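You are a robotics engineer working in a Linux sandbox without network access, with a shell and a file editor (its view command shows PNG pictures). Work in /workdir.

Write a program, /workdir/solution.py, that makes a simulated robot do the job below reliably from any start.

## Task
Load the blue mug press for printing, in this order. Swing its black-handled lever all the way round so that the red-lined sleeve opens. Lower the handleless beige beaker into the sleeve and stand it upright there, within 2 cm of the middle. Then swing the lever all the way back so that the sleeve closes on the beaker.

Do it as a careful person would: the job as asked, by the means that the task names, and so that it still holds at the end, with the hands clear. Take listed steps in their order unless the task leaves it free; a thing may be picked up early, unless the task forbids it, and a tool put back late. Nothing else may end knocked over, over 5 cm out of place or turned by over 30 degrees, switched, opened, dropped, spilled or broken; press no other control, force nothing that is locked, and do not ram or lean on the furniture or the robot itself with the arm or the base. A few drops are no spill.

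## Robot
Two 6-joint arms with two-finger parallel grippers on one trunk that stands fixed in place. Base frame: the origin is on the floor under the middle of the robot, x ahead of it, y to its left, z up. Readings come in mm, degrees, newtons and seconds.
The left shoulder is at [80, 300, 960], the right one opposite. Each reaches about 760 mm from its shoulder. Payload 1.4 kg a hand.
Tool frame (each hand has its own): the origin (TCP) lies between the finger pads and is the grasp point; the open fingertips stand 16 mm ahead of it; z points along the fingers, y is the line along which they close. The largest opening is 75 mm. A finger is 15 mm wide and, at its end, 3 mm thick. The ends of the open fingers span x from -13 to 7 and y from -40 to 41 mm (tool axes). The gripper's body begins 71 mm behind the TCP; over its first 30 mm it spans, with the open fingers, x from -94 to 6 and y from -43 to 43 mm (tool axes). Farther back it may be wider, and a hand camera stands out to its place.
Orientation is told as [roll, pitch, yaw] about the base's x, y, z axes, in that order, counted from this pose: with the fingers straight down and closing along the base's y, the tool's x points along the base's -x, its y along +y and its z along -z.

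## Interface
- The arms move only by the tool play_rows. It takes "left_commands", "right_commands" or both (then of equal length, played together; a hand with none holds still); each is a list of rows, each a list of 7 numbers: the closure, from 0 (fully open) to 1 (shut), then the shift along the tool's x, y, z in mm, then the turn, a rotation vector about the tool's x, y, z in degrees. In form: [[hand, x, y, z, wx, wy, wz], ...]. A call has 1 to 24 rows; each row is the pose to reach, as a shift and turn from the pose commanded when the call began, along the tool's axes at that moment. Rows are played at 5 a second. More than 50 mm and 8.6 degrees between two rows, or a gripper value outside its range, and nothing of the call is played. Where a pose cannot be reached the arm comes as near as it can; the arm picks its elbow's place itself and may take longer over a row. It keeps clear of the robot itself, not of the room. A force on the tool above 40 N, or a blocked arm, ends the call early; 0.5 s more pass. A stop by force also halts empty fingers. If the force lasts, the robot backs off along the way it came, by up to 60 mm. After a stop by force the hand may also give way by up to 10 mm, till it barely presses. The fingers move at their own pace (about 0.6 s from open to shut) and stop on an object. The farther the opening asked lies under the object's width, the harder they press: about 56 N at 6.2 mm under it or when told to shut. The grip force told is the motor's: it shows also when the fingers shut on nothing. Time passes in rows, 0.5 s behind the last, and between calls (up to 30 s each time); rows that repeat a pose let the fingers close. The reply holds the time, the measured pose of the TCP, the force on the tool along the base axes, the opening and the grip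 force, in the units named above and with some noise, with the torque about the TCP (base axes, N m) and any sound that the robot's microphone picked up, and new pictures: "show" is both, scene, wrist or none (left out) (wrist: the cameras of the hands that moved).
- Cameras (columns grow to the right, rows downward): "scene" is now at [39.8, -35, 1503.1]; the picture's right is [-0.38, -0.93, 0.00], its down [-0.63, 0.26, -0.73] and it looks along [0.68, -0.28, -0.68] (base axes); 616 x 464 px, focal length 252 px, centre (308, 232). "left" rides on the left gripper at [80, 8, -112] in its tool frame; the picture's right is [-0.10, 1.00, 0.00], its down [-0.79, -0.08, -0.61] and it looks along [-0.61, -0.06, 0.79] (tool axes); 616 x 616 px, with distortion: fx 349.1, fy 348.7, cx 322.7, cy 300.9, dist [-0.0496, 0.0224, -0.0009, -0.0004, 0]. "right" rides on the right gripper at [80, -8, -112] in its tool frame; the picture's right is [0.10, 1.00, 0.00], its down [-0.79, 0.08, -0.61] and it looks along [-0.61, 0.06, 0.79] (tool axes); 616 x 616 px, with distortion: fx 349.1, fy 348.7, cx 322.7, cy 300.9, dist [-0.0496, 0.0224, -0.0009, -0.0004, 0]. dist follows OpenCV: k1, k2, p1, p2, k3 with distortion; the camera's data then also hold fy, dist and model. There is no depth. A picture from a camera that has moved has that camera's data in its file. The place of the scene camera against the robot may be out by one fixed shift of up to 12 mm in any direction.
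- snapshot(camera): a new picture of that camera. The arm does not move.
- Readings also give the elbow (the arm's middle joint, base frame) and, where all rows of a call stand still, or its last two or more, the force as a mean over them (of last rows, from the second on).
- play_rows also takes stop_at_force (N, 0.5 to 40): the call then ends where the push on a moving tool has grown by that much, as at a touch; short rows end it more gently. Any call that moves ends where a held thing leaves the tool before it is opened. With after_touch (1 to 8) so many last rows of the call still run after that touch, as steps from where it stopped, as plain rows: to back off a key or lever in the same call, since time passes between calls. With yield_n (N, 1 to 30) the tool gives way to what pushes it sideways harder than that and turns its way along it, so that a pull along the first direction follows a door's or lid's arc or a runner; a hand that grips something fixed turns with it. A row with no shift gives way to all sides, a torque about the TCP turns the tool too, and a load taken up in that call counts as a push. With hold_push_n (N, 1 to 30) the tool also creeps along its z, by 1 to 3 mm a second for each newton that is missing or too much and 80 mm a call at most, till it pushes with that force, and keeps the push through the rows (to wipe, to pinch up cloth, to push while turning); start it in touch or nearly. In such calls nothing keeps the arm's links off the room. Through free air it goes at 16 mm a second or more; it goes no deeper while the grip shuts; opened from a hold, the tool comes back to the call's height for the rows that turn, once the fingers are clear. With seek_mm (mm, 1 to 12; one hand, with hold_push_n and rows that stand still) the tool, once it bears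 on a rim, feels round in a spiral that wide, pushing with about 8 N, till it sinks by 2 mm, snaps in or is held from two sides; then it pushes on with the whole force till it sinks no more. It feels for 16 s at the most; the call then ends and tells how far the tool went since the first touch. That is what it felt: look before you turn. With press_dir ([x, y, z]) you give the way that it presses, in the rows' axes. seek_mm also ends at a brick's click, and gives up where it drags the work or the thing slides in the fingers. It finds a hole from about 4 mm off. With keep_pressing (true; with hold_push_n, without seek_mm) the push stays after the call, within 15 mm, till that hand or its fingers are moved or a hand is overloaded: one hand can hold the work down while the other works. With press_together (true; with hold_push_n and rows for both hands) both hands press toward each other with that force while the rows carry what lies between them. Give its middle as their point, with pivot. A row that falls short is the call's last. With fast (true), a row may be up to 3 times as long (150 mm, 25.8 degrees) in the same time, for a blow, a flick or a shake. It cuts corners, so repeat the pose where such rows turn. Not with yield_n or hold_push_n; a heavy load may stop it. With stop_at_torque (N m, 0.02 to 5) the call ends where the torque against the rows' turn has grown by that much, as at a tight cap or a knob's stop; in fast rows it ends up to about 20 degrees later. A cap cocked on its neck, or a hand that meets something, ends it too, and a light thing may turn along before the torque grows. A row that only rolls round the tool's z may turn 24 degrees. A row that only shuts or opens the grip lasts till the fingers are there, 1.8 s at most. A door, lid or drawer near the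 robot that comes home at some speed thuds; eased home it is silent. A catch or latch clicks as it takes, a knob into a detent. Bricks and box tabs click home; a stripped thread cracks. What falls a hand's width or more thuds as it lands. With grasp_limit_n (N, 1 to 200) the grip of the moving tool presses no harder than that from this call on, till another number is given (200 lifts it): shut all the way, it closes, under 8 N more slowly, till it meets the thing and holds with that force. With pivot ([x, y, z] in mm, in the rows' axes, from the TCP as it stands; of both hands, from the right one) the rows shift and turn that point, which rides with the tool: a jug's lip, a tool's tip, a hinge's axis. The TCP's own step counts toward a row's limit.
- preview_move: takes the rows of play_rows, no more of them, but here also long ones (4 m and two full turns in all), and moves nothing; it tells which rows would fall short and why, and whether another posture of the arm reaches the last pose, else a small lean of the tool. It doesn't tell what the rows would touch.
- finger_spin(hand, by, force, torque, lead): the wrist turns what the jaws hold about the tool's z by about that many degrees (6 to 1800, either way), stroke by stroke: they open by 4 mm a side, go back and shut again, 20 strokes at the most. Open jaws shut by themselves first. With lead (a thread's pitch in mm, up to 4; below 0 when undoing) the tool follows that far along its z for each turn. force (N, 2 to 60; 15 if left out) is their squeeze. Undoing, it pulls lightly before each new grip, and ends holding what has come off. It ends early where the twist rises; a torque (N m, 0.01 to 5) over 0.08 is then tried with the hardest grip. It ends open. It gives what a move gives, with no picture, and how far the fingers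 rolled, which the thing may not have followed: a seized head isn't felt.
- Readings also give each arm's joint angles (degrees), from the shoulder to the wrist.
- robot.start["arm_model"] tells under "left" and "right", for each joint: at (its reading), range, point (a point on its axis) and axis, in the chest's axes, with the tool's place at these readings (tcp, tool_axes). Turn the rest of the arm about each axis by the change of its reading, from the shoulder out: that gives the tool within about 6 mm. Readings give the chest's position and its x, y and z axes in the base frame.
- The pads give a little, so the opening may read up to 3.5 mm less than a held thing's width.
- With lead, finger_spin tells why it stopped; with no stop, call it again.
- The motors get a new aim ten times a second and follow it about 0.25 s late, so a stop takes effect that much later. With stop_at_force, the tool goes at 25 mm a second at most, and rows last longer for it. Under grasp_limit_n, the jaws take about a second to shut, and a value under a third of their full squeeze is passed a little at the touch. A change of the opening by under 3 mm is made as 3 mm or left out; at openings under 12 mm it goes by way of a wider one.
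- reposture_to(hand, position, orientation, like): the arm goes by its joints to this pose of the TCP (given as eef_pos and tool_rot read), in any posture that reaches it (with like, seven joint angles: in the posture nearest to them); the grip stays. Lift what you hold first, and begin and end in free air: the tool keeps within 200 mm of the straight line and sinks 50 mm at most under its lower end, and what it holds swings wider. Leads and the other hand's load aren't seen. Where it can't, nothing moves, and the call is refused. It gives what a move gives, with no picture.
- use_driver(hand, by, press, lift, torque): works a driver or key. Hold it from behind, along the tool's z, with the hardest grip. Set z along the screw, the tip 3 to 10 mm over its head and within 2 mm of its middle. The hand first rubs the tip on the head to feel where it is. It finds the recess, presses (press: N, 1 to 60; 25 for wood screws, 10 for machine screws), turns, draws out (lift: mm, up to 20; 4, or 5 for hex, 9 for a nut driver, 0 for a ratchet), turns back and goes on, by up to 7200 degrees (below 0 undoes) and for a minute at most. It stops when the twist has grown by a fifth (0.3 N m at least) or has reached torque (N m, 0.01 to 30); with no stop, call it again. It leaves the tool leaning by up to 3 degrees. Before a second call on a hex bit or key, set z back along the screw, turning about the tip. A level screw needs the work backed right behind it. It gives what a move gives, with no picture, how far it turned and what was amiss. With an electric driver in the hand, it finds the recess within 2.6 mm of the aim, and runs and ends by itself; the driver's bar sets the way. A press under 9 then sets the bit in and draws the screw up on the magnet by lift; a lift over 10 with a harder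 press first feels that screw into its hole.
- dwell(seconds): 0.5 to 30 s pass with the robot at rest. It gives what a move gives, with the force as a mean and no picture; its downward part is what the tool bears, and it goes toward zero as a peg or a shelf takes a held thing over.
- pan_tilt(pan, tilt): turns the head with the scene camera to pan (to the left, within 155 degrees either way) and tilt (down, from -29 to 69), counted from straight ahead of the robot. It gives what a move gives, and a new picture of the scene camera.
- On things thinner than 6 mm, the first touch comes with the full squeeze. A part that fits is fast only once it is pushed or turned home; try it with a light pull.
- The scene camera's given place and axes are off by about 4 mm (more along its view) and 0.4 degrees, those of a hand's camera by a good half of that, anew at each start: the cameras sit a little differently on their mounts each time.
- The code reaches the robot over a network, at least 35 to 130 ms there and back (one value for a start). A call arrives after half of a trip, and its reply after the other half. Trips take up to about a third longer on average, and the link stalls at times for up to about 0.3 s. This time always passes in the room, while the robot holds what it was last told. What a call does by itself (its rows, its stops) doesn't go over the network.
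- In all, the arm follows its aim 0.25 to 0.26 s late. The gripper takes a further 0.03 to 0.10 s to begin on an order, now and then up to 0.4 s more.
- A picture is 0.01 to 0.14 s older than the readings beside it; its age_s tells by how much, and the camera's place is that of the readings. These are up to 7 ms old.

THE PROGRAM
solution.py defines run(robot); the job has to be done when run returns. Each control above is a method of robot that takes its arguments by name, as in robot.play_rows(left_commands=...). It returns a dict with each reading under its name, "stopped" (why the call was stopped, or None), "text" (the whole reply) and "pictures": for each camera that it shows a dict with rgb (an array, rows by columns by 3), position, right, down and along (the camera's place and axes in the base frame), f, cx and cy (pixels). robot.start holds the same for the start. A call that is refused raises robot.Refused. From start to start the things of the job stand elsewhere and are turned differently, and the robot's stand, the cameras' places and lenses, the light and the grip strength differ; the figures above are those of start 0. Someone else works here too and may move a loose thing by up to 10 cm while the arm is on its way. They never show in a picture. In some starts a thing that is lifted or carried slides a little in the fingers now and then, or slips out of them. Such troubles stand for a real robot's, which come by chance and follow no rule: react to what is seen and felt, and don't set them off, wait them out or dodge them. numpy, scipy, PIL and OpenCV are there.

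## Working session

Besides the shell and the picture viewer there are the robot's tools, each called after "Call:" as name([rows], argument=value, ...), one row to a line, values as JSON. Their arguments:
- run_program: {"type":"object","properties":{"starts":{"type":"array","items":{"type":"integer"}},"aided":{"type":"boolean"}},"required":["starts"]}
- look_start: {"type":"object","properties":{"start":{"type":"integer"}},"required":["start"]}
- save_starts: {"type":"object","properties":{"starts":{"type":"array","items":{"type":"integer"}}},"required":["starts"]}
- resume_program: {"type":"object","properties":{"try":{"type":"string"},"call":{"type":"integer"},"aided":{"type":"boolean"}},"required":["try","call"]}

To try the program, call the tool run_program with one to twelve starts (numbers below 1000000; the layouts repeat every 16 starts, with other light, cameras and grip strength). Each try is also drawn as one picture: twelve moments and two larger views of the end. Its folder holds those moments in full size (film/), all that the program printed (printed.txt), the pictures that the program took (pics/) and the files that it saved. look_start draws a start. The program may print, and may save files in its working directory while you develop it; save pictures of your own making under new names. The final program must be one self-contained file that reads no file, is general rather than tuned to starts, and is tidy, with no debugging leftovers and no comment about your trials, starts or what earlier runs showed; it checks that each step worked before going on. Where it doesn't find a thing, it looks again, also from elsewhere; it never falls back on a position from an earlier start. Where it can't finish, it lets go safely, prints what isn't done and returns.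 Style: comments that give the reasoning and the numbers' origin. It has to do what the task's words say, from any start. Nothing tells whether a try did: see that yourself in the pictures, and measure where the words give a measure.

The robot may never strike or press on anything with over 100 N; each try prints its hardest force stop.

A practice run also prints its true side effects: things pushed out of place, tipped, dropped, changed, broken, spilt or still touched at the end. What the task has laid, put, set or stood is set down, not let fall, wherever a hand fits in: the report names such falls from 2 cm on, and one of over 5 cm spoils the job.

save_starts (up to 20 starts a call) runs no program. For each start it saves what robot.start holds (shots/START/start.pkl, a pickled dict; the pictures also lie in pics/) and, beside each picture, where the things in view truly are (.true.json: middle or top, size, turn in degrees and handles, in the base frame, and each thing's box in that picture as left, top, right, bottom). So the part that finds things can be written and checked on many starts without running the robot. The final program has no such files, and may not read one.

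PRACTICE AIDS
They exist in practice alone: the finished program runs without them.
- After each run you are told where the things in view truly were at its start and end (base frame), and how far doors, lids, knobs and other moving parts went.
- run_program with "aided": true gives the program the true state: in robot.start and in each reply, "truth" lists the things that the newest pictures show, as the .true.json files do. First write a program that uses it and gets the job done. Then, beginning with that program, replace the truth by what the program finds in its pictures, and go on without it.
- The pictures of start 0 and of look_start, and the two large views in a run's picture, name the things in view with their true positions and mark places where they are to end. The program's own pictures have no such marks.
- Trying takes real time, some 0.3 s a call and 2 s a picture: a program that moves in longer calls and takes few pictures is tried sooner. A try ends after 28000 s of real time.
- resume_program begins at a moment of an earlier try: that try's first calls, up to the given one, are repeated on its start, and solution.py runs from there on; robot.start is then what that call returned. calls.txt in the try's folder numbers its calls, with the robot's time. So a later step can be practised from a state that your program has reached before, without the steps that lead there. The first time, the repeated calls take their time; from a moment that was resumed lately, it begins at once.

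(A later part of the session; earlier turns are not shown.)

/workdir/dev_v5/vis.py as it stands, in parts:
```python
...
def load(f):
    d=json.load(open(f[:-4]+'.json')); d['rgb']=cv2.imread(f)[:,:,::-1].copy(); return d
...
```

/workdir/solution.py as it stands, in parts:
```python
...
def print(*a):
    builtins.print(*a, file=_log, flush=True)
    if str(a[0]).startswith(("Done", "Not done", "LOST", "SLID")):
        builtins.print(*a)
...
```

```bash
cd /workdir; ls dev; ls runs | tail -20; wc -l dev/p*.py; cat dev/p3_fit.py
```

```text
arm.py
ba1.pkl
ba1.py
build.sh
camchk.py
common.py
corp.py
elbows.py
ex1.py
ex2.py
exp1.py
fing.py
fit0.py
fits.py
heads.py
jo.py
lib.py
mont.py
ov.py
p0_head.py
p1_base.py
p2_shapes.py
p3_fit.py
p4_find.py
p5_arm.py
p6_job.py
p8_corpus.py
p8_drop.py
p8_slippery.py
p9_debug.py
reach.py
reach2.py
reach3.py
rect.py
rect2.py
refit.py
refit2.py
sheet.py
show.py
solution_011.py
solution_025.py
sumry.py
t1.py
t2.py
vis.py
zoom.py
025_start409
025_start410
025_start411
025_start412
025_start413
025_start414
025_start415
026_start411
027_start307
027_start405
027_start409
027_start411
027_start413
027_start415
033_start307
033_start411
033_start519
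033_start575
033_start584
033_start593
    7 dev/p0_head.py
   71 dev/p1_base.py
   79 dev/p2_shapes.py
  229 dev/p3_fit.py
  113 dev/p4_find.py
  256 dev/p5_arm.py
  486 dev/p6_job.py
   14 dev/p8_corpus.py
   22 dev/p8_drop.py
    6 dev/p8_slippery.py
   63 dev/p9_debug.py
 1346 total

# ---------------------------------------------------------------------------
# Fitting outlines to pictures
# ---------------------------------------------------------------------------

class Picture:
    """One camera picture with its lens, and colour maps in which each kind of part is high."""

    def __init__(self, data):
        self.data = data
        self.stated_pose = pose(
            Rotation.from_matrix(np.c_[data["right"], data["down"], data["along"]]).as_matrix(),
            data["position"])
        self.rgb = cv2.GaussianBlur(data["rgb"].astype(np.float32), (0, 0), 0.7)
        self.size = np.array(self.rgb.shape[1::-1])
        self.cover = []  # clouds, in camera axes, of what stands in the way
        red, green, blue = np.moveaxis(cv2.GaussianBlur(self.rgb, (0, 0), 0.7) + 4, 2, 0)
        # Logs of colour ratios hardly change with shade, and a colour cast only
        # offsets them.  The weight 0.42 makes wood, wall and white china alike,
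        # and leaves the beaker about 0.08 above them all.
        self.warmth = np.log(green / blue)
        self.pink = np.log(red / green) - 0.42 * self.warmth
        self.usual_pink = np.median(self.pink)
        # Within a tenth of the camera's ceiling the red is cut off, so that the
        # beaker's rim and lit side may be pinker than they look.
        glare = np.clip((red / np.percentile(red, 99.8) - 0.9) / 0.05, 0, 1)
        self.glare = cv2.dilate(glare, np.ones((3, 3)))
        brightest = self.rgb.max(axis=2)
        self.blue = np.clip((self.rgb[..., 2] - self.rgb[..., 0]) / (brightest + 20), -0.2, 0.4)
        # The maps are scaled so that a good edge is a step of about 1.  Seen at a
        # glancing angle the blue paint turns grey, but stays darker than the room.
        self.maps = {
            "blue": self.blue - 0.7 * np.log(self.rgb[..., 0] + 40),
            "dark": -1.4 * np.log(brightest + 20),
        }
        self.brightness = brightest

    def learn_beige(self, pixels):
        """Make the map for the beaker from its colour, in this light, at these pixels."""
        glaring = self.glare > 0.5
        restored = np.where(glaring, np.maximum(self.pink, np.median(self.pink[~glaring]) + 0.08), self.pink)
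        pink, warmth, bright = (np.median(look_up(image, pixels))
                                for image in (restored, self.warmth, self.brightness))
        pinker = np.maximum(self.pink - pink, (self.pink - pink) * (1 - self.glare))
        warmer = (self.warmth - warmth) * (1 + 0.4 * self.glare)  # in the glare it is all there is to go by
        unlike = np.sqrt(np.square(pinker / 0.065) + np.square(warmer / 0.22)
                         + np.square(np.maximum(0.5 - self.brightness / bright, 0) / 0.15))
        self.maps["beige"] = 1 - np.clip(unlike, 0.2, 1.2)

    def project(self, points):
        data = self.data
        x, y = np.moveaxis(points[..., :2] / np.maximum(points[..., 2:], 10), -1, 0)
        if "dist" in data:
            k1, k2, p1, p2 = data["dist"][:4]
            r2 = np.minimum(x * x + y * y, 3.0)  # the lens model only holds inside the picture
            gain = 1 + k1 * r2 + k2 * r2 * r2
            x, y = (x * gain + 2 * p1 * x * y + p2 * (r2 + 2 * x * x),
                    y * gain + p1 * (r2 + 2 * y * y) + 2 * p2 * x * y)
        return np.stack([data["f"] * x + data["cx"], data.get("fy", data["f"]) * y + data["cy"]], -1)

    def ray(self, pixel):
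        """Direction of a pixel in camera axes, without the lens's slight distortion."""
        return np.r_[(np.subtract(pixel, (self.data["cx"], self.data["cy"]))) / self.data["f"], 1]


def look_up(image, pixels):
    return map_coordinates(image, [pixels[..., 1], pixels[..., 0]], order=1, mode="nearest")


def hull_of(points):
    """Corners of a cloud's outline (camera axes), counter-clockwise in x, y."""
    flat = points[:, :2] / np.maximum(points[:, 2:], 10)
    order = cv2.convexHull((1000 * flat).astype(np.float32), returnPoints=False).ravel()
    return points[order], flat[order]


def outward(tangents):
    return np.stack([tangents[:, 1], -tangents[:, 0]], 1) / (norm(tangents, axis=1)[:, None] + 1e-12)


class Outline:
    """Evenly spaced points on the visible outline of some parts, seen from a camera pose."""

    def __init__(self, picture, camera, parts, count=170):
        clouds = placed(inv(camera), parts) + [(points, None) for points in picture.cover]
        clouds = [(points, colour) for points, colour in clouds if points[:, 2].mean() > 20]
        hulls = [hull_of(points) for points, _ in clouds]
        sides = [np.roll(flat, -1, 0) - flat for _, flat in hulls]
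        focal = picture.data["f"]
        total = sum(norm(side, axis=1).sum() for side, cloud in zip(sides, clouds) if cloud[1])
        spacing = np.clip(total / count, 2 / focal, 10 / focal)
        found = [(np.zeros((0, 3)), np.zeros((0, 3)), np.zeros(0, "U8"))]
        for index, (_, colour) in enumerate(clouds):
            if colour is None:
                continue
            corners = hulls[index][0]
            way = np.r_[0, np.cumsum(norm(sides[index], axis=1))]
            at = np.arange(spacing / 2, min(way[-1], 12), spacing)
            side = np.searchsorted(way, at) - 1
            along = np.roll(corners, -1, 0)[side] - corners[side]
            points = corners[side] + along * ((at - way[side]) / np.diff(way)[side])[:, None]
            flat = points[:, :2] / np.maximum(points[:, 2:], 10)
            free = points[:, 2] > 20
            for other, (cloud, other_colour) in enumerate(clouds):
                # Hidden by what stands in front, and invisible against its own
                # colour.  A blue part can't hide the dark parts that it carries.
                if other == index or other_colour == "blue" != colour:
                    continue
                outside = ((flat[:, None] - hulls[other][1]) * outward(sides[other])).sum(2).max(1)
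                in_front = norm(cloud.mean(0)) < norm(points, axis=1)
                free &= (outside * focal > 3) | ~(in_front | (other_colour == colour))
            found.append((points[free], along[free], np.full(free.sum(), colour)))
        points, along, colours = (np.concatenate(column) for column in zip(*found))
        pixels = picture.project(points)
        inside = np.all((pixels > 3) & (pixels < picture.size - 4), axis=1)
        points, along = points[inside], along[inside]
        self.picture, self.colours, self.pixels = picture, colours[inside], pixels[inside]
        self.normals = outward(picture.project(points + along / norm(along, axis=1)[:, None]) - self.pixels)
        self.points = apply(camera, points)

    def pixels_from(self, camera):
        return self.picture.project(apply(inv(camera), self.points))

    def profiles(self, image, offsets, which=slice(None)):
        """The image across the outline, outward, averaged over 5 pixels along it."""
        normals = self.normals[which][:, None]
        across = self.pixels[which][:, None] + normals * offsets[:, None]
        along = normals[..., ::-1] * [1, -1]
        return sum(look_up(image, across + k * along) for k in (-1.7, 0, 1.7)) / 3

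    def edges(self, reach):
        """How far outward the true edge lies from each point (NaN where there is none)."""
        offsets = np.arange(-reach - 2, reach + 2.01, 0.5)
        step = np.zeros((len(self.pixels), len(offsets) - 6))
        for colour in set(self.colours):
            which = self.colours == colour
            profile = self.profiles(self.picture.maps[colour], offsets, which)
            step[which] = profile[:, :-6] - profile[:, 6:]  # the drop over 3 pixels
        offsets = offsets[3:-3]
        # The maps say which edge is the right one, but they are not linear in
        # the light; the steepest change of plain colour there says where it is.
        best = (np.minimum(step, 0.5) * (1 - 0.3 * np.abs(offsets) / reach) + 0.1 * step).argmax(1)
        rows = np.arange(len(best))
        fine = np.arange(-reach - 1, reach + 1.01, 0.5)
        colour = np.stack([self.profiles(self.picture.rgb[..., c], fine) for c in range(3)], -1)
        slope = colour[:, 2:] - colour[:, :-2]
        slope = norm(slope - 0.6 * slope.mean(2, keepdims=True), axis=2)  # shading counts less
        peak = np.where(np.abs(offsets - offsets[best][:, None]) <= 1.5, slope, 0).argmax(1)
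        peak = np.clip(peak, 1, len(offsets) - 2)
        before, top, after = (slope[rows, peak + k] for k in (-1, 0, 1))
        between = 0.25 * (after - before) / np.maximum(2 * top - before - after, 1e-3)
        good = (step[rows, best] > 0.25) & (top >= before) & (top >= after)
        return np.where(good, offsets[peak] + between, np.nan)


def slopes_of(function, x):
    """The function's value at x and its derivatives, on a last axis."""
    value = function(x)
    return value, np.stack([(function(x + 0.01 * unit) - value) / 0.01 for unit in np.eye(len(x))], -1)


class Fit:
    """Numbers x that bring the outline of some parts onto the edges of a picture.

    camera_at(x) is the camera's pose in the parts' frame; mean and covariance
    are what is known of x beforehand.  Afterwards `seen` counts the outline
    points that should be visible, `agree` those that lie on an edge, and
    `information` is the picture's share of the inverse covariance of x.
    """

    def __init__(self, picture, parts, camera_at, mean, covariance):
        self.picture, self.parts, self.camera_at = picture, parts, camera_at
        self.mean, self.covariance = np.asarray(mean, float), covariance
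        tries = [self.refine(x) for x in self.candidates()]
        self.agree, self.seen, self.x, self.information = max(tries, key=lambda t: t[0] - 0.3 * t[1])
        self.share = self.agree / max(self.seen, 1)

    def candidates(self):
        """Starting points: the best of many draws from the prior, on blurred maps."""
        outline = Outline(self.picture, self.camera_at(self.mean), self.parts, 90)
        if len(outline.pixels) < 8:
            return [self.mean]
        _, slopes = slopes_of(lambda x: outline.pixels_from(self.camera_at(x)), self.mean)
        root = np.linalg.cholesky(self.covariance)
        doubt = np.sqrt(np.mean(np.square(slopes @ root).sum(2)))  # in pixels
        if doubt < 2:
            return [self.mean]
        width = np.clip(doubt / 6, 1.5, 4)
        maps = {c: cv2.GaussianBlur(self.picture.maps[c], (0, 0), width) for c in set(outline.colours)}

        def score(draws):
            pixels = outline.pixels + np.einsum("pij,dj->dpi", slopes @ root, draws)
            total = -0.1 * np.square(draws).sum(1)
            for colour, image in maps.items():
                which = outline.colours == colour
                across = width * outline.normals[which]
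                drop = look_up(image, pixels[:, which] - across) - look_up(image, pixels[:, which] + across)
                total += np.clip(drop, -0.2, 0.7).sum(1)
            return total

        random = np.random.default_rng(0)
        draws = 1.3 * random.standard_normal((3000, len(self.mean)))
        for scatter in (0.4, 0.2):
            best = draws[np.argsort(-score(draws))[:20]]
            draws = np.repeat(best, 50, 0) + scatter * random.standard_normal((1000, len(self.mean)))
        return [self.mean + root @ draw for draw in draws[np.argsort(-score(draws))[:3]]] + [self.mean]

    def refine(self, x):
        prior = inv(self.covariance)
        for reach in (10, 7, 4, 3, 2, 2):
            reach = min(reach, 5) if "dist" not in self.picture.data else reach
            outline = Outline(self.picture, self.camera_at(x), self.parts)
            offsets = outline.edges(reach) if len(outline.pixels) else np.zeros(0)
            found = ~np.isnan(offsets)

            def miss(x):
                moved = outline.pixels_from(self.camera_at(x)) - outline.pixels
                return ((moved * outline.normals).sum(1) - offsets)[found]

            for _ in range(3):
                error, slopes = slopes_of(miss, x)
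                # Wrong edges lose their weight; neighbours err alike, so each
                # counts as good to 1.5 pixels although they scatter by 0.3.
                weight = 1 / (1 + np.square(error / (0.35 * reach))) / 1.5 ** 2
                information = slopes.T @ (weight[:, None] * slopes)
                x = x - np.linalg.solve(information + prior,
                                        slopes.T @ (weight * error) + prior @ (x - self.mean))
        return int((np.abs(miss(x)) < 1.2).sum()), len(offsets), x, information
```

```bash
cd /workdir; cat dev/p4_find.py; cat dev/corp.py; cat dev/show.py
```

```text
# ---------------------------------------------------------------------------
# Finding the press, its lever and the beaker
# ---------------------------------------------------------------------------

def find_press(picture):
    """Pose of the press in the base frame from a head picture, or None."""
    mask = cv2.morphologyEx((picture.blue > 0.2).astype(np.uint8), cv2.MORPH_CLOSE, np.ones((5, 5)))
    _, _, stats, middles = cv2.connectedComponentsWithStats(mask)
    camera = picture.stated_pose
    fits = []
    for blob in np.argsort(-stats[1:, cv2.CC_STAT_AREA])[:3] + 1:
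        ray = camera[:3, :3] @ picture.ray(middles[blob])
        if stats[blob, cv2.CC_STAT_AREA] < 500 or ray[2] > -0.2:
            continue
        for yaw in (0, -25, 25):
            # First guess: the blue's middle lies 50 mm over a bench of the usual
            # 900 mm.  The press's size in the picture then gives the real height.
            middle = camera[:3, 3] + ray * (950 - camera[2, 3]) / ray[2]
            guess = pose(turn([0, 0, yaw]), middle - 50 * heading(yaw) - [0, 0, 50])
            sight = ray / norm(ray)
            doubt = spread(0.3, 0.3, 8, 12, 12, 12)
            doubt[3:, 3:] += 50 ** 2 * np.outer(sight, sight)
            fit = Fit(picture, PRESS + LEVER[1:], lambda x: inv(nudged(guess, x)) @ camera,
                      np.zeros(6), doubt)
            if fit.agree >= 50 and fit.share > 0.6:
                fits.append((fit.agree - 0.3 * fit.seen, nudged(guess, fit.x)))
    return max(fits, key=lambda f: f[0])[1] if fits else None


def find_lever(picture, camera, around=LEVER_TRAVEL / 2, doubt=25.0, hiding=()):
    """How many degrees the lever stands open, or None if its handle isn't seen."""
    def camera_at(x):
        return inv(lever_pose(x[0])) @ camera

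    fits = []
    for start in np.arange(around - 1.4 * doubt, around + 1.4 * doubt + 0.1, min(doubt, 7)):
        parts = LEVER + placed(inv(lever_pose(start)), PRESS[3:] + list(hiding), colours=False)
        fits.append(Fit(picture, parts, camera_at, [start], spread(3)))
    fit = max(fits, key=lambda f: f.agree - 0.3 * f.seen)
    return fit.x[0] if fit.agree >= 12 and fit.share > 0.55 else None


def beaker_candidates(picture, camera):
    """Places where a pinkish beaker would fit the picture, the likeliest first."""
    x, y = np.mgrid[-320:200:6.0, -560:560:6.0]
    feet = np.stack([x.ravel(), y.ravel(), 0 * x.ravel()], 1)
    feet[:, 2] = floor_at(feet)
    feet = feet[(feet[:, 2] == 0) | (feet[:, 0] < 45)]  # not where the press's housing stands
    ahead = (feet - camera[:3, 3]) * [1, 1, 0]
    ahead /= norm(ahead, axis=1)[:, None]
    side = np.cross(ahead, UP)

    def pixels(spots):  # (to the side, away from the camera, up), in mm from each foot
        return picture.project(apply(inv(camera), np.stack(
            [feet + s * side + a * ahead + z * UP for s, a, z in spots], 1)))

    inner = pixels([(s * r, 0, z) for s in (-1, 0, 1) for z, r in ((15, 20), (45, 27), (75, 28), (100, 28))]
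                   + [(0, 24, 106), (0, -16, 4)])
    outer = pixels([(s * r, 0, z) for s in (-1, 1) for z, r in ((10, 43), (45, 49), (75, 50), (100, 51))]
                   + [(0, 56, 106), (0, -46, 0)])
    lit = np.where(picture.brightness > 0.25 * np.percentile(picture.brightness, 80), picture.pink, -1)
    within, around = look_up(lit, inner), look_up(lit, outer)
    level = np.median(within, axis=1)[:, None]
    # Pinker than its surroundings, even within, and neither the red of the
    # machines nor the orange of the floor (0.25 or more over the picture's middle).
    score = (np.clip(level - around, -0.03, 0.06).mean(1)
             - np.minimum(np.abs(within - level), 0.1).mean(1))
    score[(level[:, 0] > picture.usual_pink + 0.2) | (level[:, 0] < picture.usual_pink - 0.05)] = -1
    score[~np.all((inner > 0) & (inner < picture.size), axis=(1, 2))] = -1
    places = []
    while len(places) < 4 and score.max() > 0.015:
        places.append(feet[score.argmax()])
        score[norm(feet - places[-1], axis=1) < 50] = -1
    return places


def fit_beaker(picture, camera, guess, doubt, hiding=()):
    """The fit of the beaker near a guess, with its pose, or None if it isn't there.

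    The five numbers fitted are its lean about x and y, and the shift of its rim.
    """
    rim = pose(place=(0, 0, BEAKER_HEIGHT))

    def beaker_at(x):
        return nudged(guess @ rim, np.r_[x[:2], 0, x[2:]]) @ inv(rim)

    # The colour is taken where the guess has the beaker's wall and nothing hides it.
    wall = apply(inv(camera) @ guess, turned_part((0, 0, 0), [(z, 20) for z in range(25, 100, 10)])[::5])
    for cloud in picture.cover + [points for points, _ in placed(inv(camera), hiding)]:
        if 20 < cloud[:, 2].mean() and norm(cloud.mean(0)) < norm(wall.mean(0)) + 15 and len(wall):
            flat = hull_of(cloud)[1]
            offsets = (wall[:, :2] / np.maximum(wall[:, 2:], 10))[:, None] - flat
            clear = (offsets * outward(np.roll(flat, -1, 0) - flat)).sum(2).max(1) > 0
            wall = wall[clear] if clear.sum() >= 8 else wall
    pixels = picture.project(wall)
    pixels = pixels[np.all((pixels > 0) & (pixels < picture.size), axis=1) & (wall[:, 2] > 20)]
    if len(pixels) < 8:
        return None
    picture.learn_beige(pixels)
    fit = Fit(picture, BEAKER + placed(inv(guess), hiding, colours=False),
              lambda x: inv(beaker_at(x)) @ camera, np.zeros(5), doubt)
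    fit.pose = beaker_at(fit.x)
    fit.pinker = np.percentile(look_up(picture.pink, pixels), 75) - picture.usual_pink
    return fit if fit.agree >= 20 and fit.share > 0.55 else None


def find_beaker(picture, camera, press):
    """Pose of the beaker standing on the bench, on the press's plate or in its sleeve, or None."""
    feet = beaker_candidates(picture, camera) + [(0, 0, CRADLE_Z), (-20, 0, CRADLE_Z)]
    fits = [fit_beaker(picture, camera, pose(place=foot), spread(0.3, 0.3, 6, 6, 2), press) for foot in feet]
    fits = [fit for fit in fits if fit and fit.pinker > 0.03]  # the white mug has much the same outline
    return max(fits, key=lambda f: f.share).pose if fits else None
import sys,pickle,glob,numpy as np
from multiprocessing import Pool
src=sys.argv[1]; gains=[float(g) for g in sys.argv[2].split(',')]; pat=sys.argv[3] if len(sys.argv)>3 else '027_*'
exec(open(src).read().split("# practice only")[0])
def one(path):
    out=[]
    for i,(data,cover,camera,guess,doubt,hiding,res) in enumerate(pickle.load(open(path,'rb'))):
        row=[]
        for g in gains:
            d=dict(data); d['rgb']=np.clip(data['rgb']*g,0,255).astype(np.uint8)
            p=Picture(d); p.cover=cover
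            f=fit_beaker(p,camera,guess,doubt,hiding)
            row.append(None if f is None else (f.share,f.pose))
        out.append((path.split('/')[-2],i,'dist' in data,float((data['rgb'][...,0]>=250).mean()),res,row))
    return out
if __name__=='__main__':
    with Pool(3) as P: R=sum(P.map(one,sorted(glob.glob(f'/workdir/runs/{pat}/corpus.pkl'))),[])
    pickle.dump(R,open('/tmp/corp_'+src.split('/')[-1][:-3]+'.pkl','wb'))
    for run in sorted({r[0] for r in R}):
        for hand in (True,False):
            rs=[r for r in R if r[0]==run and r[2]==hand]
            s=f"{run} {'hand' if hand else 'head'} n={len(rs):3d} was {sum(r[4] is not None for r in rs):3d} |"
            for k,g in enumerate(gains):
                ok=[r for r in rs if r[5][k]]
                dev=[norm(apply(r[5][k][1],[0,0,100])-apply(r[4],[0,0,100])) for r in ok if r[4] is not None]
                s+=f" g{g}: {len(ok):3d} share {np.mean([r[5][k][0] for r in ok]) if ok else 0:.2f} dev {np.mean(dev) if dev else 0:.1f}/{max(dev) if dev else 0:.1f} |"
            print(s)
import sys,pickle,numpy as np,cv2
exec(open(sys.argv[1]).read().split("# practice only")[0])
tiles=[]
for spec in sys.argv[2:]:
    run,i,g=spec.split(':')
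    data,cover,camera,guess,doubt,hiding,res=pickle.load(open(f'/workdir/runs/{run}/corpus.pkl','rb'))[int(i)]
    d=dict(data); d['rgb']=np.clip(data['rgb']*float(g),0,255).astype(np.uint8)
    p=Picture(d);p.cover=cover
    fits=[]; old=Fit.__init__
    def init(self,*a): old(self,*a); fits.append(self)
    Fit.__init__=init; fit_beaker(p,camera,guess,doubt,hiding); Fit.__init__=old
    f=fits[0]; o=Outline(p,f.camera_at(f.x),f.parts); im=d['rgb'][...,::-1].copy()
    for q,x in zip(o.pixels,o.edges(2)): cv2.circle(im,tuple(np.round(q*16).astype(int)),20,(0,200,0) if abs(x)<1.2 else (255,0,255),-1,cv2.LINE_AA,4)
    m=cv2.cvtColor(np.clip((p.maps['beige']+.2)*255,0,255).astype(np.uint8),cv2.COLOR_GRAY2BGR)
    t=np.vstack([a[:400,150:550][::-1,::-1] for a in (im,m)]).copy()
    cv2.putText(t,f'{spec[9:]} {f.agree}/{f.seen}',(5,20),0,.6,(0,0,255),2); tiles.append(t)
cv2.imwrite('/workdir/m1.png',np.hstack(tiles))
```

```bash
cd /workdir; OMP_NUM_THREADS=1 python3 dev/corp.py solution.py 1 '033_start307'; python3 - <<'E'
import pickle
for r in pickle.load(open('/tmp/corp_solution.pkl','rb')):
    print(r[1],r[2],round(r[3],3),r[4] is not None,None if r[5][0] is None else round(r[5][0][0],2))
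E
OMP_NUM_THREADS=1 python3 dev/corp.py dev/solution_025.py 1 '033_start307'; python3 - <<'E'
import pickle
print([(r[1],None if r[5][0] is None else round(r[5][0][0],2)) for r in pickle.load(open('/tmp/corp_solution_025.pkl','rb'))])
E
```

```text
033_start307 hand n= 15 was  10 | g1.0:  10 share 0.81 dev 0.0/0.0 |
033_start307 head n= 30 was   5 | g1.0:   5 share 0.72 dev 0.0/0.0 |
0 False 0.016 True 0.8
1 False 0.016 False None
2 False 0.016 False None
3 False 0.016 False None
4 False 0.016 False None
5 False 0.016 False None
6 False 0.013 True 0.81
7 False 0.013 False None
8 False 0.013 False None
9 False 0.013 False None
10 False 0.013 False None
11 False 0.013 False None
12 True 0.386 False None
13 False 0.013 True 0.66
14 False 0.013 False None
15 False 0.013 False None
16 False 0.013 False None
17 False 0.013 False None
18 False 0.013 False None
19 True 0.257 False None
20 False 0.013 True 0.71
21 False 0.013 False None
22 False 0.013 False None
23 False 0.013 False None
24 False 0.013 False None
25 False 0.013 False None
26 True 0.28 False None
27 False 0.012 True 0.6
28 False 0.012 False None
29 False 0.012 False None
30 False 0.012 False None
31 False 0.012 False None
32 False 0.012 False None
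33 True 0.357 True 0.6
34 True 0.162 True 0.92
35 True 0.008 True 0.94
36 True 0.33 True 0.56
37 True 0.127 True 0.9
38 True 0.187 False None
39 True 0.187 False None
40 True 0.315 True 0.95
41 True 0.25 True 0.74
42 True 0.257 True 0.9
43 True 0.285 True 0.95
44 True 0.001 True 0.64
033_start307 hand n= 15 was  10 | g1.0:  12 share 0.83 dev 0.9/3.9 |
033_start307 head n= 30 was   5 | g1.0:   5 share 0.72 dev 0.0/0.2 |
[(0, 0.82), (1, None), (2, None), (3, None), (4, None), (5, None), (6, 0.81), (7, None), (8, None), (9, None), (10, None), (11, None), (12, None), (13, 0.66), (14, None), (15, None), (16, None), (17, None), (18, None), (19, 0.8), (20, 0.71), (21, None), (22, None), (23, None), (24, None), (25, None), (26, 0.79), (27, 0.6), (28, None), (29, None), (30, None), (31, None), (32, None), (33, 0.77), (34, 0.82), (35, 0.89), (36, 0.79), (37, 0.89), (38, 0.9), (39, 0.9), (40, 0.85), (41, None), (42, 0.77), (43, 0.77), (44, None)]
```

```bash
cd /workdir; cat dev/p6_job.py
```

```text
# ---------------------------------------------------------------------------
# The job
# ---------------------------------------------------------------------------

STEPS = ("open the sleeve", "stand the beaker in the sleeve", "close the sleeve on it")

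# Places for the beaker's foot, in the press frame.  It ends 1 mm behind the
# sleeve's middle: 5 mm clear of the fixed half, and near enough to it that the
# closing jaw doesn't tip it on the way there.
IN_SLEEVE = np.array([1.0, 0.0, CRADLE_Z])
OVER_SLEEVE = np.array([-25.0, -8.0, SLEEVE_TOP + 8])  # the open halves are both 17 mm off
BESIDE_PRESS = np.array([-100.0, -160.0, 0.0])         # by the base plate's free front corner

# Where a hand's camera is aimed to see plate, sleeve and handle; each from a different side.
PRESS_VIEWS = np.array([[-25.0, 15, 70], [-25, -25, 90], [-45, 45, 80]])

LOW = 24.0   # carrying height: clear of the bench, and a beaker that slips lands standing
SAG = 14.0   # the loaded hand has to be asked this much higher
FINGERTIP = np.array([6.0, 0.0, 16.0])  # its lower corner, in tool axes
ON_HANDLE = np.array([6.0, 0.0, -8.0])  # the point of the pads that takes the handle

# Openings of the fingers.  On the way in, 12 to 14 mm stay free on either side.
AROUND_HANDLE = 52.0
AROUND_WALL = 28.0
EMPTY = 1.0  # they read 0 on nothing, and 2 to 3 on the wall because the pads give


def upright(place, azimuth):
    return pose(turn([0, 0, azimuth]), place)


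def at_height(place, height):
    return np.r_[place[:2], height]


def near_sleeve(place):
    """Whether a beaker there stands between the sleeve's open halves."""
    return norm(place[:2] - OVER_SLEEVE[:2]) < 90


def facing(frame, azimuth):
    """The same round beaker, its frame spun about its axis so that x points along the azimuth."""
    side = np.cross(frame[:3, 2], heading(azimuth))
    side /= norm(side)
    return pose(np.c_[np.cross(side, frame[:3, 2]), side, frame[:3, 2]], frame[:3, 3])


def pinch(tilt, chord=33.0):
    """Tool pose, in the beaker's frame, that takes its right wall with the fingers along x.

    The slanting inner finger lies along a chord of the wall, 33 mm from the
    axis.  It dips in as far as the chord's length allows, 21 mm at most: a
    longer chord would hold the pads away from the wall between its ends.
    """
    ahead = 11 * np.cos(np.radians(tilt))  # of the fingertip's upper corner
    dip = min(21.0, (chord - ahead) / np.tan(np.radians(tilt)))
    behind = dip * np.tan(np.radians(tilt))
    axes = hand_axes(0, tilt)
    return pose(axes, [(behind - ahead) / 2, -33, BEAKER_HEIGHT - dip] - axes @ FINGERTIP)


def pinch_depth(hold):
    """How far under the rim the fingertips are; hold is the beaker's pose in tool axes."""
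    return BEAKER_HEIGHT - apply(inv(hold), FINGERTIP)[2]


class Job:
    def __init__(self, robot):
        self.robot, self.reply = robot, robot.start
        self.press = None      # its pose in the base frame
        self.lever = 0.0       # degrees open
        self.beaker = None     # pose of its foot in the press frame
        self.slippery = False  # whether it has ever moved in the fingers
        self.to_do = STEPS
        self.left, self.right = self.arms = Arm(self, "left"), Arm(self, "right")

    # Looking ----------------------------------------------------------------

    def scenery(self, lever=True, beaker=True):
        """What a picture should show.  The beaker, and a lever yet to be measured, only hide things."""
        parts = PRESS + placed(lever_pose(self.lever), LEVER, colours=lever)
        if beaker and self.beaker is not None:
            parts += placed(self.beaker, BEAKER, colours=False)
        return parts

    def park(self, arm):
        """Beside the trunk and over the bench's height, out of the head camera's way."""
        if not arm.parked:
            arm.travel(pose(hand_axes(10 * arm.side, 35), (320, 370 * arm.side, 1100)))
        arm.parked = True

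    def head_picture(self, pan, tilt):
        self.reply = self.robot.pan_tilt(pan=pan, tilt=tilt)
        return Picture(self.reply["pictures"]["scene"])

    def survey(self):
        """Find the press with the head, looking round if it isn't straight ahead."""
        for arm in self.arms:  # the hands begin low, close to the bench's edge
            arm.glide([shifted(arm.command, (-50, 0, up)) for up in (40, 130)], rest=0)
            self.park(arm)
        for pan, tilt in ((0, 47), (15, 42), (-20, 42), (45, 40), (-50, 40)):
            picture = self.head_picture(pan, tilt)
            self.press = find_press(picture)
            if self.press is not None:
                camera = inv(self.press) @ picture.stated_pose
                self.lever = find_lever(picture, camera) or 0.0
                self.beaker = find_beaker(picture, camera, self.scenery())
                return
        raise Trouble("the mug press is not to be seen")

    def view_from_hand(self, arm, place, distance=320.0):
        """A hand picture from high over everything, with the place just under the fingers."""
        azimuth = arm.bearing(place)
        for tilt in range(36, 80, 3):  # as steep as the arm reaches
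            axes = hand_axes(azimuth, tilt)
            sight = axes @ [-0.25, 0, 0.97]  # passes 45 mm from the fingertips
            view = pose(axes, place - distance * sight - axes @ arm.mount[:3, 3])
            if arm.reaches(view):
                break
        arm.travel(arm.aim(view))
        return arm.look(self.scenery())

    def view_press(self, arm):
        """Look at the press, which also tells where this hand truly is."""
        for place in PRESS_VIEWS:
            picture = self.view_from_hand(arm, place)
            if picture.located:
                return picture
        raise Trouble(f"the {arm.name} hand's camera doesn't find the press")

    # The lever --------------------------------------------------------------

    def handle_grasp(self, arm, opened):
        """The fingers round the top of the handle, over the lever's steel arm and spring.

        They point along the robot's arm as far as they can while staying within
        35 degrees of the lever, so that it is pushed by a pad, not pulled by
        friction.  Angles past the stops lie straight on along the tangent.
        """
        within = np.clip(opened, 0, LEVER_TRAVEL)
        handle = apply(lever_pose(within), HANDLE_SHUT)
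        inward = azimuth_of(PIVOT - handle)
        axes = hand_axes(inward + np.clip(arm.bearing(handle) - inward, -35, 35), 65)
        handle += np.radians(opened - within) * np.cross(handle - PIVOT, UP)
        return pose(axes, at_height(handle, HANDLE_TOP - 14) - axes @ ON_HANDLE)

    def before_handle(self, arm):
        """65 mm back from the grasp and 15 mm over it, where the camera sees the whole handle."""
        return self.handle_grasp(arm, self.lever) @ pose(place=(-15, 0, -65))

    def lever_in_hand(self, arm):
        """The lever's angle by the place of the hand that holds it."""
        now, shut = apply(arm.tool(), ON_HANDLE) - PIVOT, HANDLE_SHUT - PIVOT
        return np.degrees(np.arctan2(np.cross(now, shut)[2], now[:2] @ shut[:2]))

    def see_lever(self, arm, picture):
        """Measure the lever's angle, near where it was if it is there; look again if need be."""
        hiding = [] if self.beaker is None else placed(self.beaker, BEAKER)
        for place in (*PRESS_VIEWS, None):
            for around, doubt in ((self.lever, 4), (LEVER_TRAVEL / 2, 25)):
                opened = find_lever(picture, picture.camera, around, doubt, hiding)
                if opened is not None:
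                    self.lever = opened
                    return
            if place is not None:
                picture = self.view_from_hand(arm, place)
        raise Trouble("the lever's handle is not to be seen")

    def face_handle(self, arm):
        """Stand before the handle with open fingers, and measure the lever from there."""
        arm.set_opening(AROUND_HANDLE)
        arm.move(self.before_handle(arm), step=25)
        self.see_lever(arm, arm.look(self.scenery(lever=False)))

    def push_lever(self, arm, goal, way):
        """Take the handle and lead it along its arc until it comes up against its stop."""
        grasp = self.handle_grasp(arm, self.lever)
        arm.move(self.before_handle(arm), grasp, step=15)
        arm.approach(grasp, (0.8, 0.8), within=4)
        # A light grip lets the round handle turn between the pads.
        if arm.grip(0, grasp_limit_n=15) > HANDLE_RADIUS:
            arc = np.linspace(self.lever, goal + 3 * way, int(abs(goal - self.lever) / 3) + 2)
            free = arm.move(*(self.handle_grasp(arm, angle) for angle in arc[1:]), step=10)
            # The soft arm trails by 4 to 8 degrees and the jaw's spring takes about
            # 10 N, so lead on until the lever stands still under 16 N.
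            for past in range(8, 25, 4) if free else ():
                before = self.lever_in_hand(arm)
                if not arm.move(self.handle_grasp(arm, goal + past * way), step=10):
                    break
                stands = way * (self.lever_in_hand(arm) - before) < 1
                if stands and past >= 12 and norm(arm.read("wrist_force")[:2]) > 16:
                    break
            # Ease off, or the hand would spring on when the fingers open.
            arm.move(self.handle_grasp(arm, self.lever_in_hand(arm) + 1.5 * way), step=10)
            self.lever = np.clip(self.lever_in_hand(arm), 0, LEVER_TRAVEL)
        arm.grip(AROUND_HANDLE)

    def swing_lever(self, goal):
        """Swing the lever to the stop at that angle, and see that it is there; the arm that did it."""
        way = 1 if goal else -1
        able = [arm for past in (24, 16, 8) for arm in self.arms
                if all(arm.reaches(self.handle_grasp(arm, angle))
                       for angle in (0, LEVER_TRAVEL / 2, LEVER_TRAVEL, goal + past * way))]
        if not able:
            raise Trouble("neither arm reaches the lever")
        arm = able[0]
        self.see_lever(arm, self.view_press(arm))
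        self.face_handle(arm)
        for _ in range(4):
            before = self.lever
            self.push_lever(arm, goal, way)
            self.face_handle(arm)
            # The pictures are good to a degree or two; where they say a little
            # more, a second push that moves nothing shows that it is the stop.
            short = way * (goal - self.lever)
            if short < 1.5 or (short < 3.5 and abs(self.lever - before) < 1):
                return arm
        raise Trouble(f"the lever stays {short:.0f} degrees short of its stop")

    # Finding the beaker and planning its way --------------------------------

    def locate_beaker(self):
        """Find the beaker afresh: with the head, then from either side with a hand."""
        self.beaker = None
        for arm in self.arms:
            self.park(arm)
        ahead = azimuth_of(self.press[:3, 3])
        for pan, tilt in ((ahead - 12, 47), (ahead - 28, 52), (ahead + 15, 45)):
            picture = self.head_picture(round(pan), tilt)
            self.beaker = find_beaker(picture, inv(self.press) @ picture.stated_pose, self.scenery())
            if self.beaker is not None:
                return
        for arm in (self.right, self.left):
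            self.view_press(arm)
            picture = self.view_from_hand(arm, np.array([-50.0, 200 * arm.side, 60]), 360)
            self.beaker = find_beaker(picture, picture.camera, self.scenery())
            self.park(arm)
            if self.beaker is not None:
                return
        raise Trouble("the beaker is nowhere seen standing")

    def see_beaker(self, arm, doubt, picture=None):
        """Correct the beaker's pose by a hand picture; False if it isn't where it was thought."""
        picture = picture or arm.look(self.scenery())
        fit = fit_beaker(picture, picture.camera, self.beaker, doubt, self.scenery(beaker=False))
        if fit:  # what is measured well is its pose against the hand
            self.beaker = arm.tool() @ arm.mount @ inv(picture.camera) @ fit.pose
        return fit is not None

    def stance(self, arm, place):
        """The upright beaker at a place, its x turned the way that this arm's fingers point there."""
        if near_sleeve(place):  # the fingers stand in its gap, and the camera clears the lever
            return upright(place, np.clip(arm.bearing(place), -10, 10))
        return upright(place, arm.bearing(place) - 13)  # a hand at the right wall reaches farthest so

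    def route(self, goal):
        """The legs of a carry, one by one: places for the beaker's foot, and the mm a row to go there.

        It travels low, drawn out to the bench's free front first.  Only at the
        press is it raised, in one short sweep over the sleeve and down into it.
        A beaker that has already moved in the fingers isn't trusted to that
        height: it comes in through the sleeve's open side and is lowered there.
        """
        place = self.beaker[:3, 3]
        yield [place + (LOW + SAG) * UP], 8  # here the arm takes up the load
        if goal is BESIDE_PRESS or place[1] < BESIDE_PRESS[1] - 20:
            yield [np.array([min(place[0], -60), place[1], LOW]), at_height(BESIDE_PRESS, LOW)], 15
            place = BESIDE_PRESS
        if goal is BESIDE_PRESS:
            return
        away = at_height(place - OVER_SLEEVE, 0)
        # Seen from OVER_SLEEVE, the gap between the open halves lies from 225 to 265 degrees.
        gate = OVER_SLEEVE + min(100, norm(away)) * heading(np.clip(azimuth_of(away) % 360, 225, 265))
        inside = at_height(0.7 * OVER_SLEEVE, CRADLE_Z + 18)
        if norm(away) < 40:  # it stands in the sleeve already
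            pass
        elif place[1] > 20:  # the open lever is in between
            yield [at_height(point, HANDLE_TOP + LOW) for point in (place, OVER_SLEEVE)] + [inside], 28
        elif self.slippery:
            yield [at_height(point, CRADLE_Z + LOW + 4) for point in (place, gate, OVER_SLEEVE)], 20
        else:
            yield [at_height(place, 75), gate, OVER_SLEEVE, inside], 28
        yield [IN_SLEEVE + 14 * UP], 8

    def hand_for(self, arm, place, hold, most=16, elbow=25):
        """Tool pose for the held beaker at a place, leaned back as far as the reach asks, or None."""
        for back in range(0, most + 1, 2):
            hand = self.stance(arm, place) @ pose(turn([0, -back, 0])) @ inv(hold)
            if arm.reaches(shifted(hand, SAG * UP), elbow):
                return hand
        return None

    def plan(self):
        """Arm, goal and hand tilt for the next carry; the steeper the hand, the deeper its pinch.

        What no arm brings to the sleeve with a good pinch is first stood beside the press.
        """
        start = self.beaker[:3, 3]
        choices = [(IN_SLEEVE, range(48, 63, 2)), (IN_SLEEVE, range(64, 75, 2))]
        if norm(start - BESIDE_PRESS) > 30 and start[1] < 20:
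            choices.insert(1, (BESIDE_PRESS, range(48, 75, 2)))
        for goal, tilts in choices:
            # (place, lean allowed, least bend of the elbow): the beaker is taken and
            # put down upright, with a well bent arm; on the way it may lean.
            needs = [(goal + 14 * UP, 0, 46), (start, 0, 42)]
            needs += [(place, 10, 25) for places, _ in self.route(goal) for place in places]
            for tilt in tilts:
                for arm in (self.right, self.left):
                    if all(self.hand_for(arm, place, inv(pinch(tilt)), most, elbow) is not None
                           for place, most, elbow in needs):
                        return arm, goal, tilt
        raise Trouble("neither arm reaches the beaker")

    # Handling the beaker ----------------------------------------------------

    def shut_on_wall(self, arm, azimuth, grasp):
        """Bring the open fingers down astride the wall and shut them; their opening then, or 0."""
        def hand():
            return facing(self.beaker, azimuth) @ grasp

        arm.approach(shifted(hand(), UP), (0.5, 0.6, 0.7, 0.8, 0.8, 0.8))
        if not self.see_beaker(arm, spread(1.5, 1.5, 4, 4, 3)):
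            return 0.0
        if norm(hand()[:3, 3] - arm.tool()[:3, 3]) > (AROUND_WALL - BEAKER_WALL) / 2:
            return 0.0  # the wall isn't between the fingers
        arm.approach(hand(), (0.8, 0.8))
        return arm.grip(0, grasp_limit_n=200)

    def take_beaker(self, arm, tilt):
        """Pinch the beaker's wall, looking on the way because it may have been moved."""
        azimuth = azimuth_of(self.stance(arm, self.beaker[:3, 3])[:3, 0])
        shallow = pinch(tilt, chord=21)

        def over(higher, back=0.0):
            return shifted(facing(self.beaker, azimuth) @ shallow, higher * UP - back * heading(azimuth))

        arm.set_opening(AROUND_WALL)
        arm.travel(arm.aim(over(55, back=60)))
        if not self.see_beaker(arm, spread(1.5, 1.5, 8, 8, 5)):
            return False
        arm.move(over(26), step=20)
        if not self.see_beaker(arm, spread(1.5, 1.5, 4, 4, 3)):
            return False
        arm.approach(over(26), (0.8, 0.8), within=6)
        # A first, shallow pinch turns the beaker until its wall lies flat between
        # the pads.  Fingers that stay wider apart than the wall is thick are
        # wedged on it and would creep; they lie flat a little farther round.
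        width = self.shut_on_wall(arm, azimuth, shallow)
        for farther in () if near_sleeve(self.beaker[:3, 3]) else (27, 15):
            wedged = width >= BEAKER_WALL + 2
            if wedged and arm.reaches(facing(self.beaker, azimuth + farther) @ pinch(tilt), elbow=34):
                azimuth += farther
                arm.grip(AROUND_WALL)
                arm.approach(over(0), (1,))
                width = self.shut_on_wall(arm, azimuth, shallow)
        arm.grip(AROUND_WALL)
        if self.see_beaker(arm, spread(1.5, 1.5, 6, 6, 3)):
            arm.loaded = self.shut_on_wall(arm, azimuth, pinch(tilt)) > EMPTY
        return arm.loaded

    def still_holds(self, arm, hold):
        """Whether the fingers still feel the wall; if so, see how the beaker now sits in them."""
        self.beaker = arm.tool() @ hold
        if arm.read("grip_width") <= EMPTY:
            self.slippery = True
            return False
        picture = arm.look(self.scenery())
        if not self.see_beaker(arm, spread(3, 3, 3, 3, 3), picture):
            self.see_beaker(arm, spread(10, 10, 8, 8, 8), picture)
        # Taking up the weight changes the pinch's depth by 3 mm at most; more is a slide.
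        self.slippery |= pinch_depth(hold) - pinch_depth(inv(arm.tool()) @ self.beaker) > 3.5
        return True

    def below(self):
        """The beaker upright on the bench or the base plate, straight under where it is."""
        foot = self.beaker[:3, 3]
        return upright(at_height(foot, floor_at(foot)), azimuth_of(self.beaker[:3, 0]))

    def set_down(self, arm, target):
        """Lower the beaker in small steps, steering it to the target, until it no longer sinks.

        The force reading is mostly friction, so the touch is told by the hand's height.
        """
        hold = inv(arm.tool()) @ self.beaker
        heights = [self.beaker[2, 3] - target[2, 3]]
        for _ in range(30):
            above = heights[-1]
            steer = 0.5 * change_between(arm.tool(), target @ inv(hold)) * (above > 5)
            arm.shift(np.r_[np.clip(steer[:3], -1, 1), np.clip(steer[3:5], -4, 4), -3 if above < 20 else -6])
            self.beaker = arm.tool() @ hold
            heights.append(self.beaker[2, 3] - target[2, 3])
            if arm.read("grip_width") <= EMPTY:
                return False
            if len(heights) > 3 and heights[-4] - heights[-1] < 2 and above < 14:
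                return True
        return False

    def carry(self, arm, goal):
        """Bring the beaker to the goal and set it down.  False if it has to be taken anew."""
        self.beaker = facing(self.beaker, azimuth_of(arm.tool()[:3, 2]))
        for places, step in self.route(goal):
            hold = inv(arm.tool()) @ self.beaker
            hands = [self.hand_for(arm, place, hold) for place in places]
            # What has slid to the last 9 mm of the fingers is taken afresh before it goes to the press.
            entering = near_sleeve(places[-1]) and not near_sleeve(self.beaker[:3, 3])
            if any(hand is None for hand in hands) or (entering and self.slippery and pinch_depth(hold) < 9):
                self.set_down(arm, self.below())
                return False
            arm.follow(*hands, step=step)
            if not self.still_holds(arm, hold):
                return False
        return self.set_down(arm, self.stance(arm, goal))

    def let_go(self, arm):
        """Open the fingers a little and draw them out of the beaker, as straight up as the arm reaches."""
        arm.grip(22)
        back = -heading(azimuth_of(arm.command[:3, 2]))
        for drawn in (0, 15, 30, 45):
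            risen = shifted(arm.command, 28 * UP + drawn * back)  # 7 mm more than the deepest pinch
            if arm.solve(risen)[1]:
                break
        arm.glide([risen, shifted(risen, 30 * UP + 35 * back)], step=10)

    def beaker_stands(self, arm):
        """Whether the beaker is seen upright in the sleeve, well within the 2 cm asked."""
        for place in PRESS_VIEWS:
            self.beaker = pose(place=IN_SLEEVE)
            picture = self.view_from_hand(arm, place)
            if picture.located and self.see_beaker(arm, spread(2, 2, 5, 5, 2), picture):
                return norm(self.beaker[:2, 3]) < 14 and lean(self.beaker) < 8
        return False

    def load_beaker(self):
        """Take and carry the beaker; anew whenever it was moved, slipped or had to be put down."""
        for _ in range(10):
            self.locate_beaker()
            arm, goal, tilt = self.plan()
            if not arm.measured:
                self.view_press(arm)
            put_down = self.take_beaker(arm, tilt) and self.carry(arm, goal)
            self.let_go(arm)
            if put_down and goal is IN_SLEEVE and self.beaker_stands(arm):
                self.park(arm)
                return
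        raise Trouble("the beaker doesn't come to stand in the sleeve")

    # The whole --------------------------------------------------------------

    def work(self):
        """The three steps; once more if the closed sleeve doesn't hold the beaker as asked."""
        self.survey()
        for _ in range(2):
            self.to_do = STEPS
            self.swing_lever(LEVER_TRAVEL)
            self.to_do = STEPS[1:]
            self.load_beaker()
            self.to_do = STEPS[2:]
            arm = self.swing_lever(0.0)
            if self.beaker_stands(arm):
                return
        self.to_do = STEPS[1:]
        raise Trouble("the beaker isn't seen upright in the closed sleeve")

    def withdraw(self):
        """Put down or let go of what a hand still holds, and take both hands away."""
        for arm in self.arms:
            if arm.loaded:
                self.set_down(arm, self.below())
            if arm.closure == 1:
                self.let_go(arm)
            self.park(arm)


def run(robot):
    job = Job(robot)
    try:
        job.work()
        off = norm(job.beaker[:2, 3])
        print(f"Done: the beaker stands in the closed sleeve, {off:.0f} mm from its middle.")
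    except (Trouble, robot.Refused) as trouble:
        print(f"Not done: {', '.join(job.to_do)} ({trouble}).")
    try:
        job.withdraw()
    except robot.Refused as refusal:
        print(f"Not done: take the hands away ({refusal}).")
```

```bash
cd /workdir; python3 dev/show.py solution.py 033_start307:19:1 033_start307:38:1 033_start307:41:1 033_start307:44:1; grep -n -A12 "def learn_beige" dev/solution_025.py
```

```text
190:    def learn_beige(self, pixels):
191-        """Make the map for the beaker from its colour, in this light, at these pixels."""
192-        pink, warmth, bright = (np.median(look_up(image, pixels))
193-                                for image in (self.pink, self.warmth, self.brightness))
194-        unlike = np.sqrt(np.square((self.pink - pink) / 0.065) + np.square((self.warmth - warmth) / 0.22)
195-                         + np.square(np.maximum(0.5 - self.brightness / bright, 0) / 0.15))
196-        self.maps["beige"] = 1 - np.clip(unlike, 0.2, 1.2)
197-
198-    def project(self, points):
199-        data = self.data
200-        x, y = np.moveaxis(points[..., :2] / np.maximum(points[..., 2:], 10), -1, 0)
201-        if "dist" in data:
202-            k1, k2, p1, p2 = data["dist"][:4]
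```

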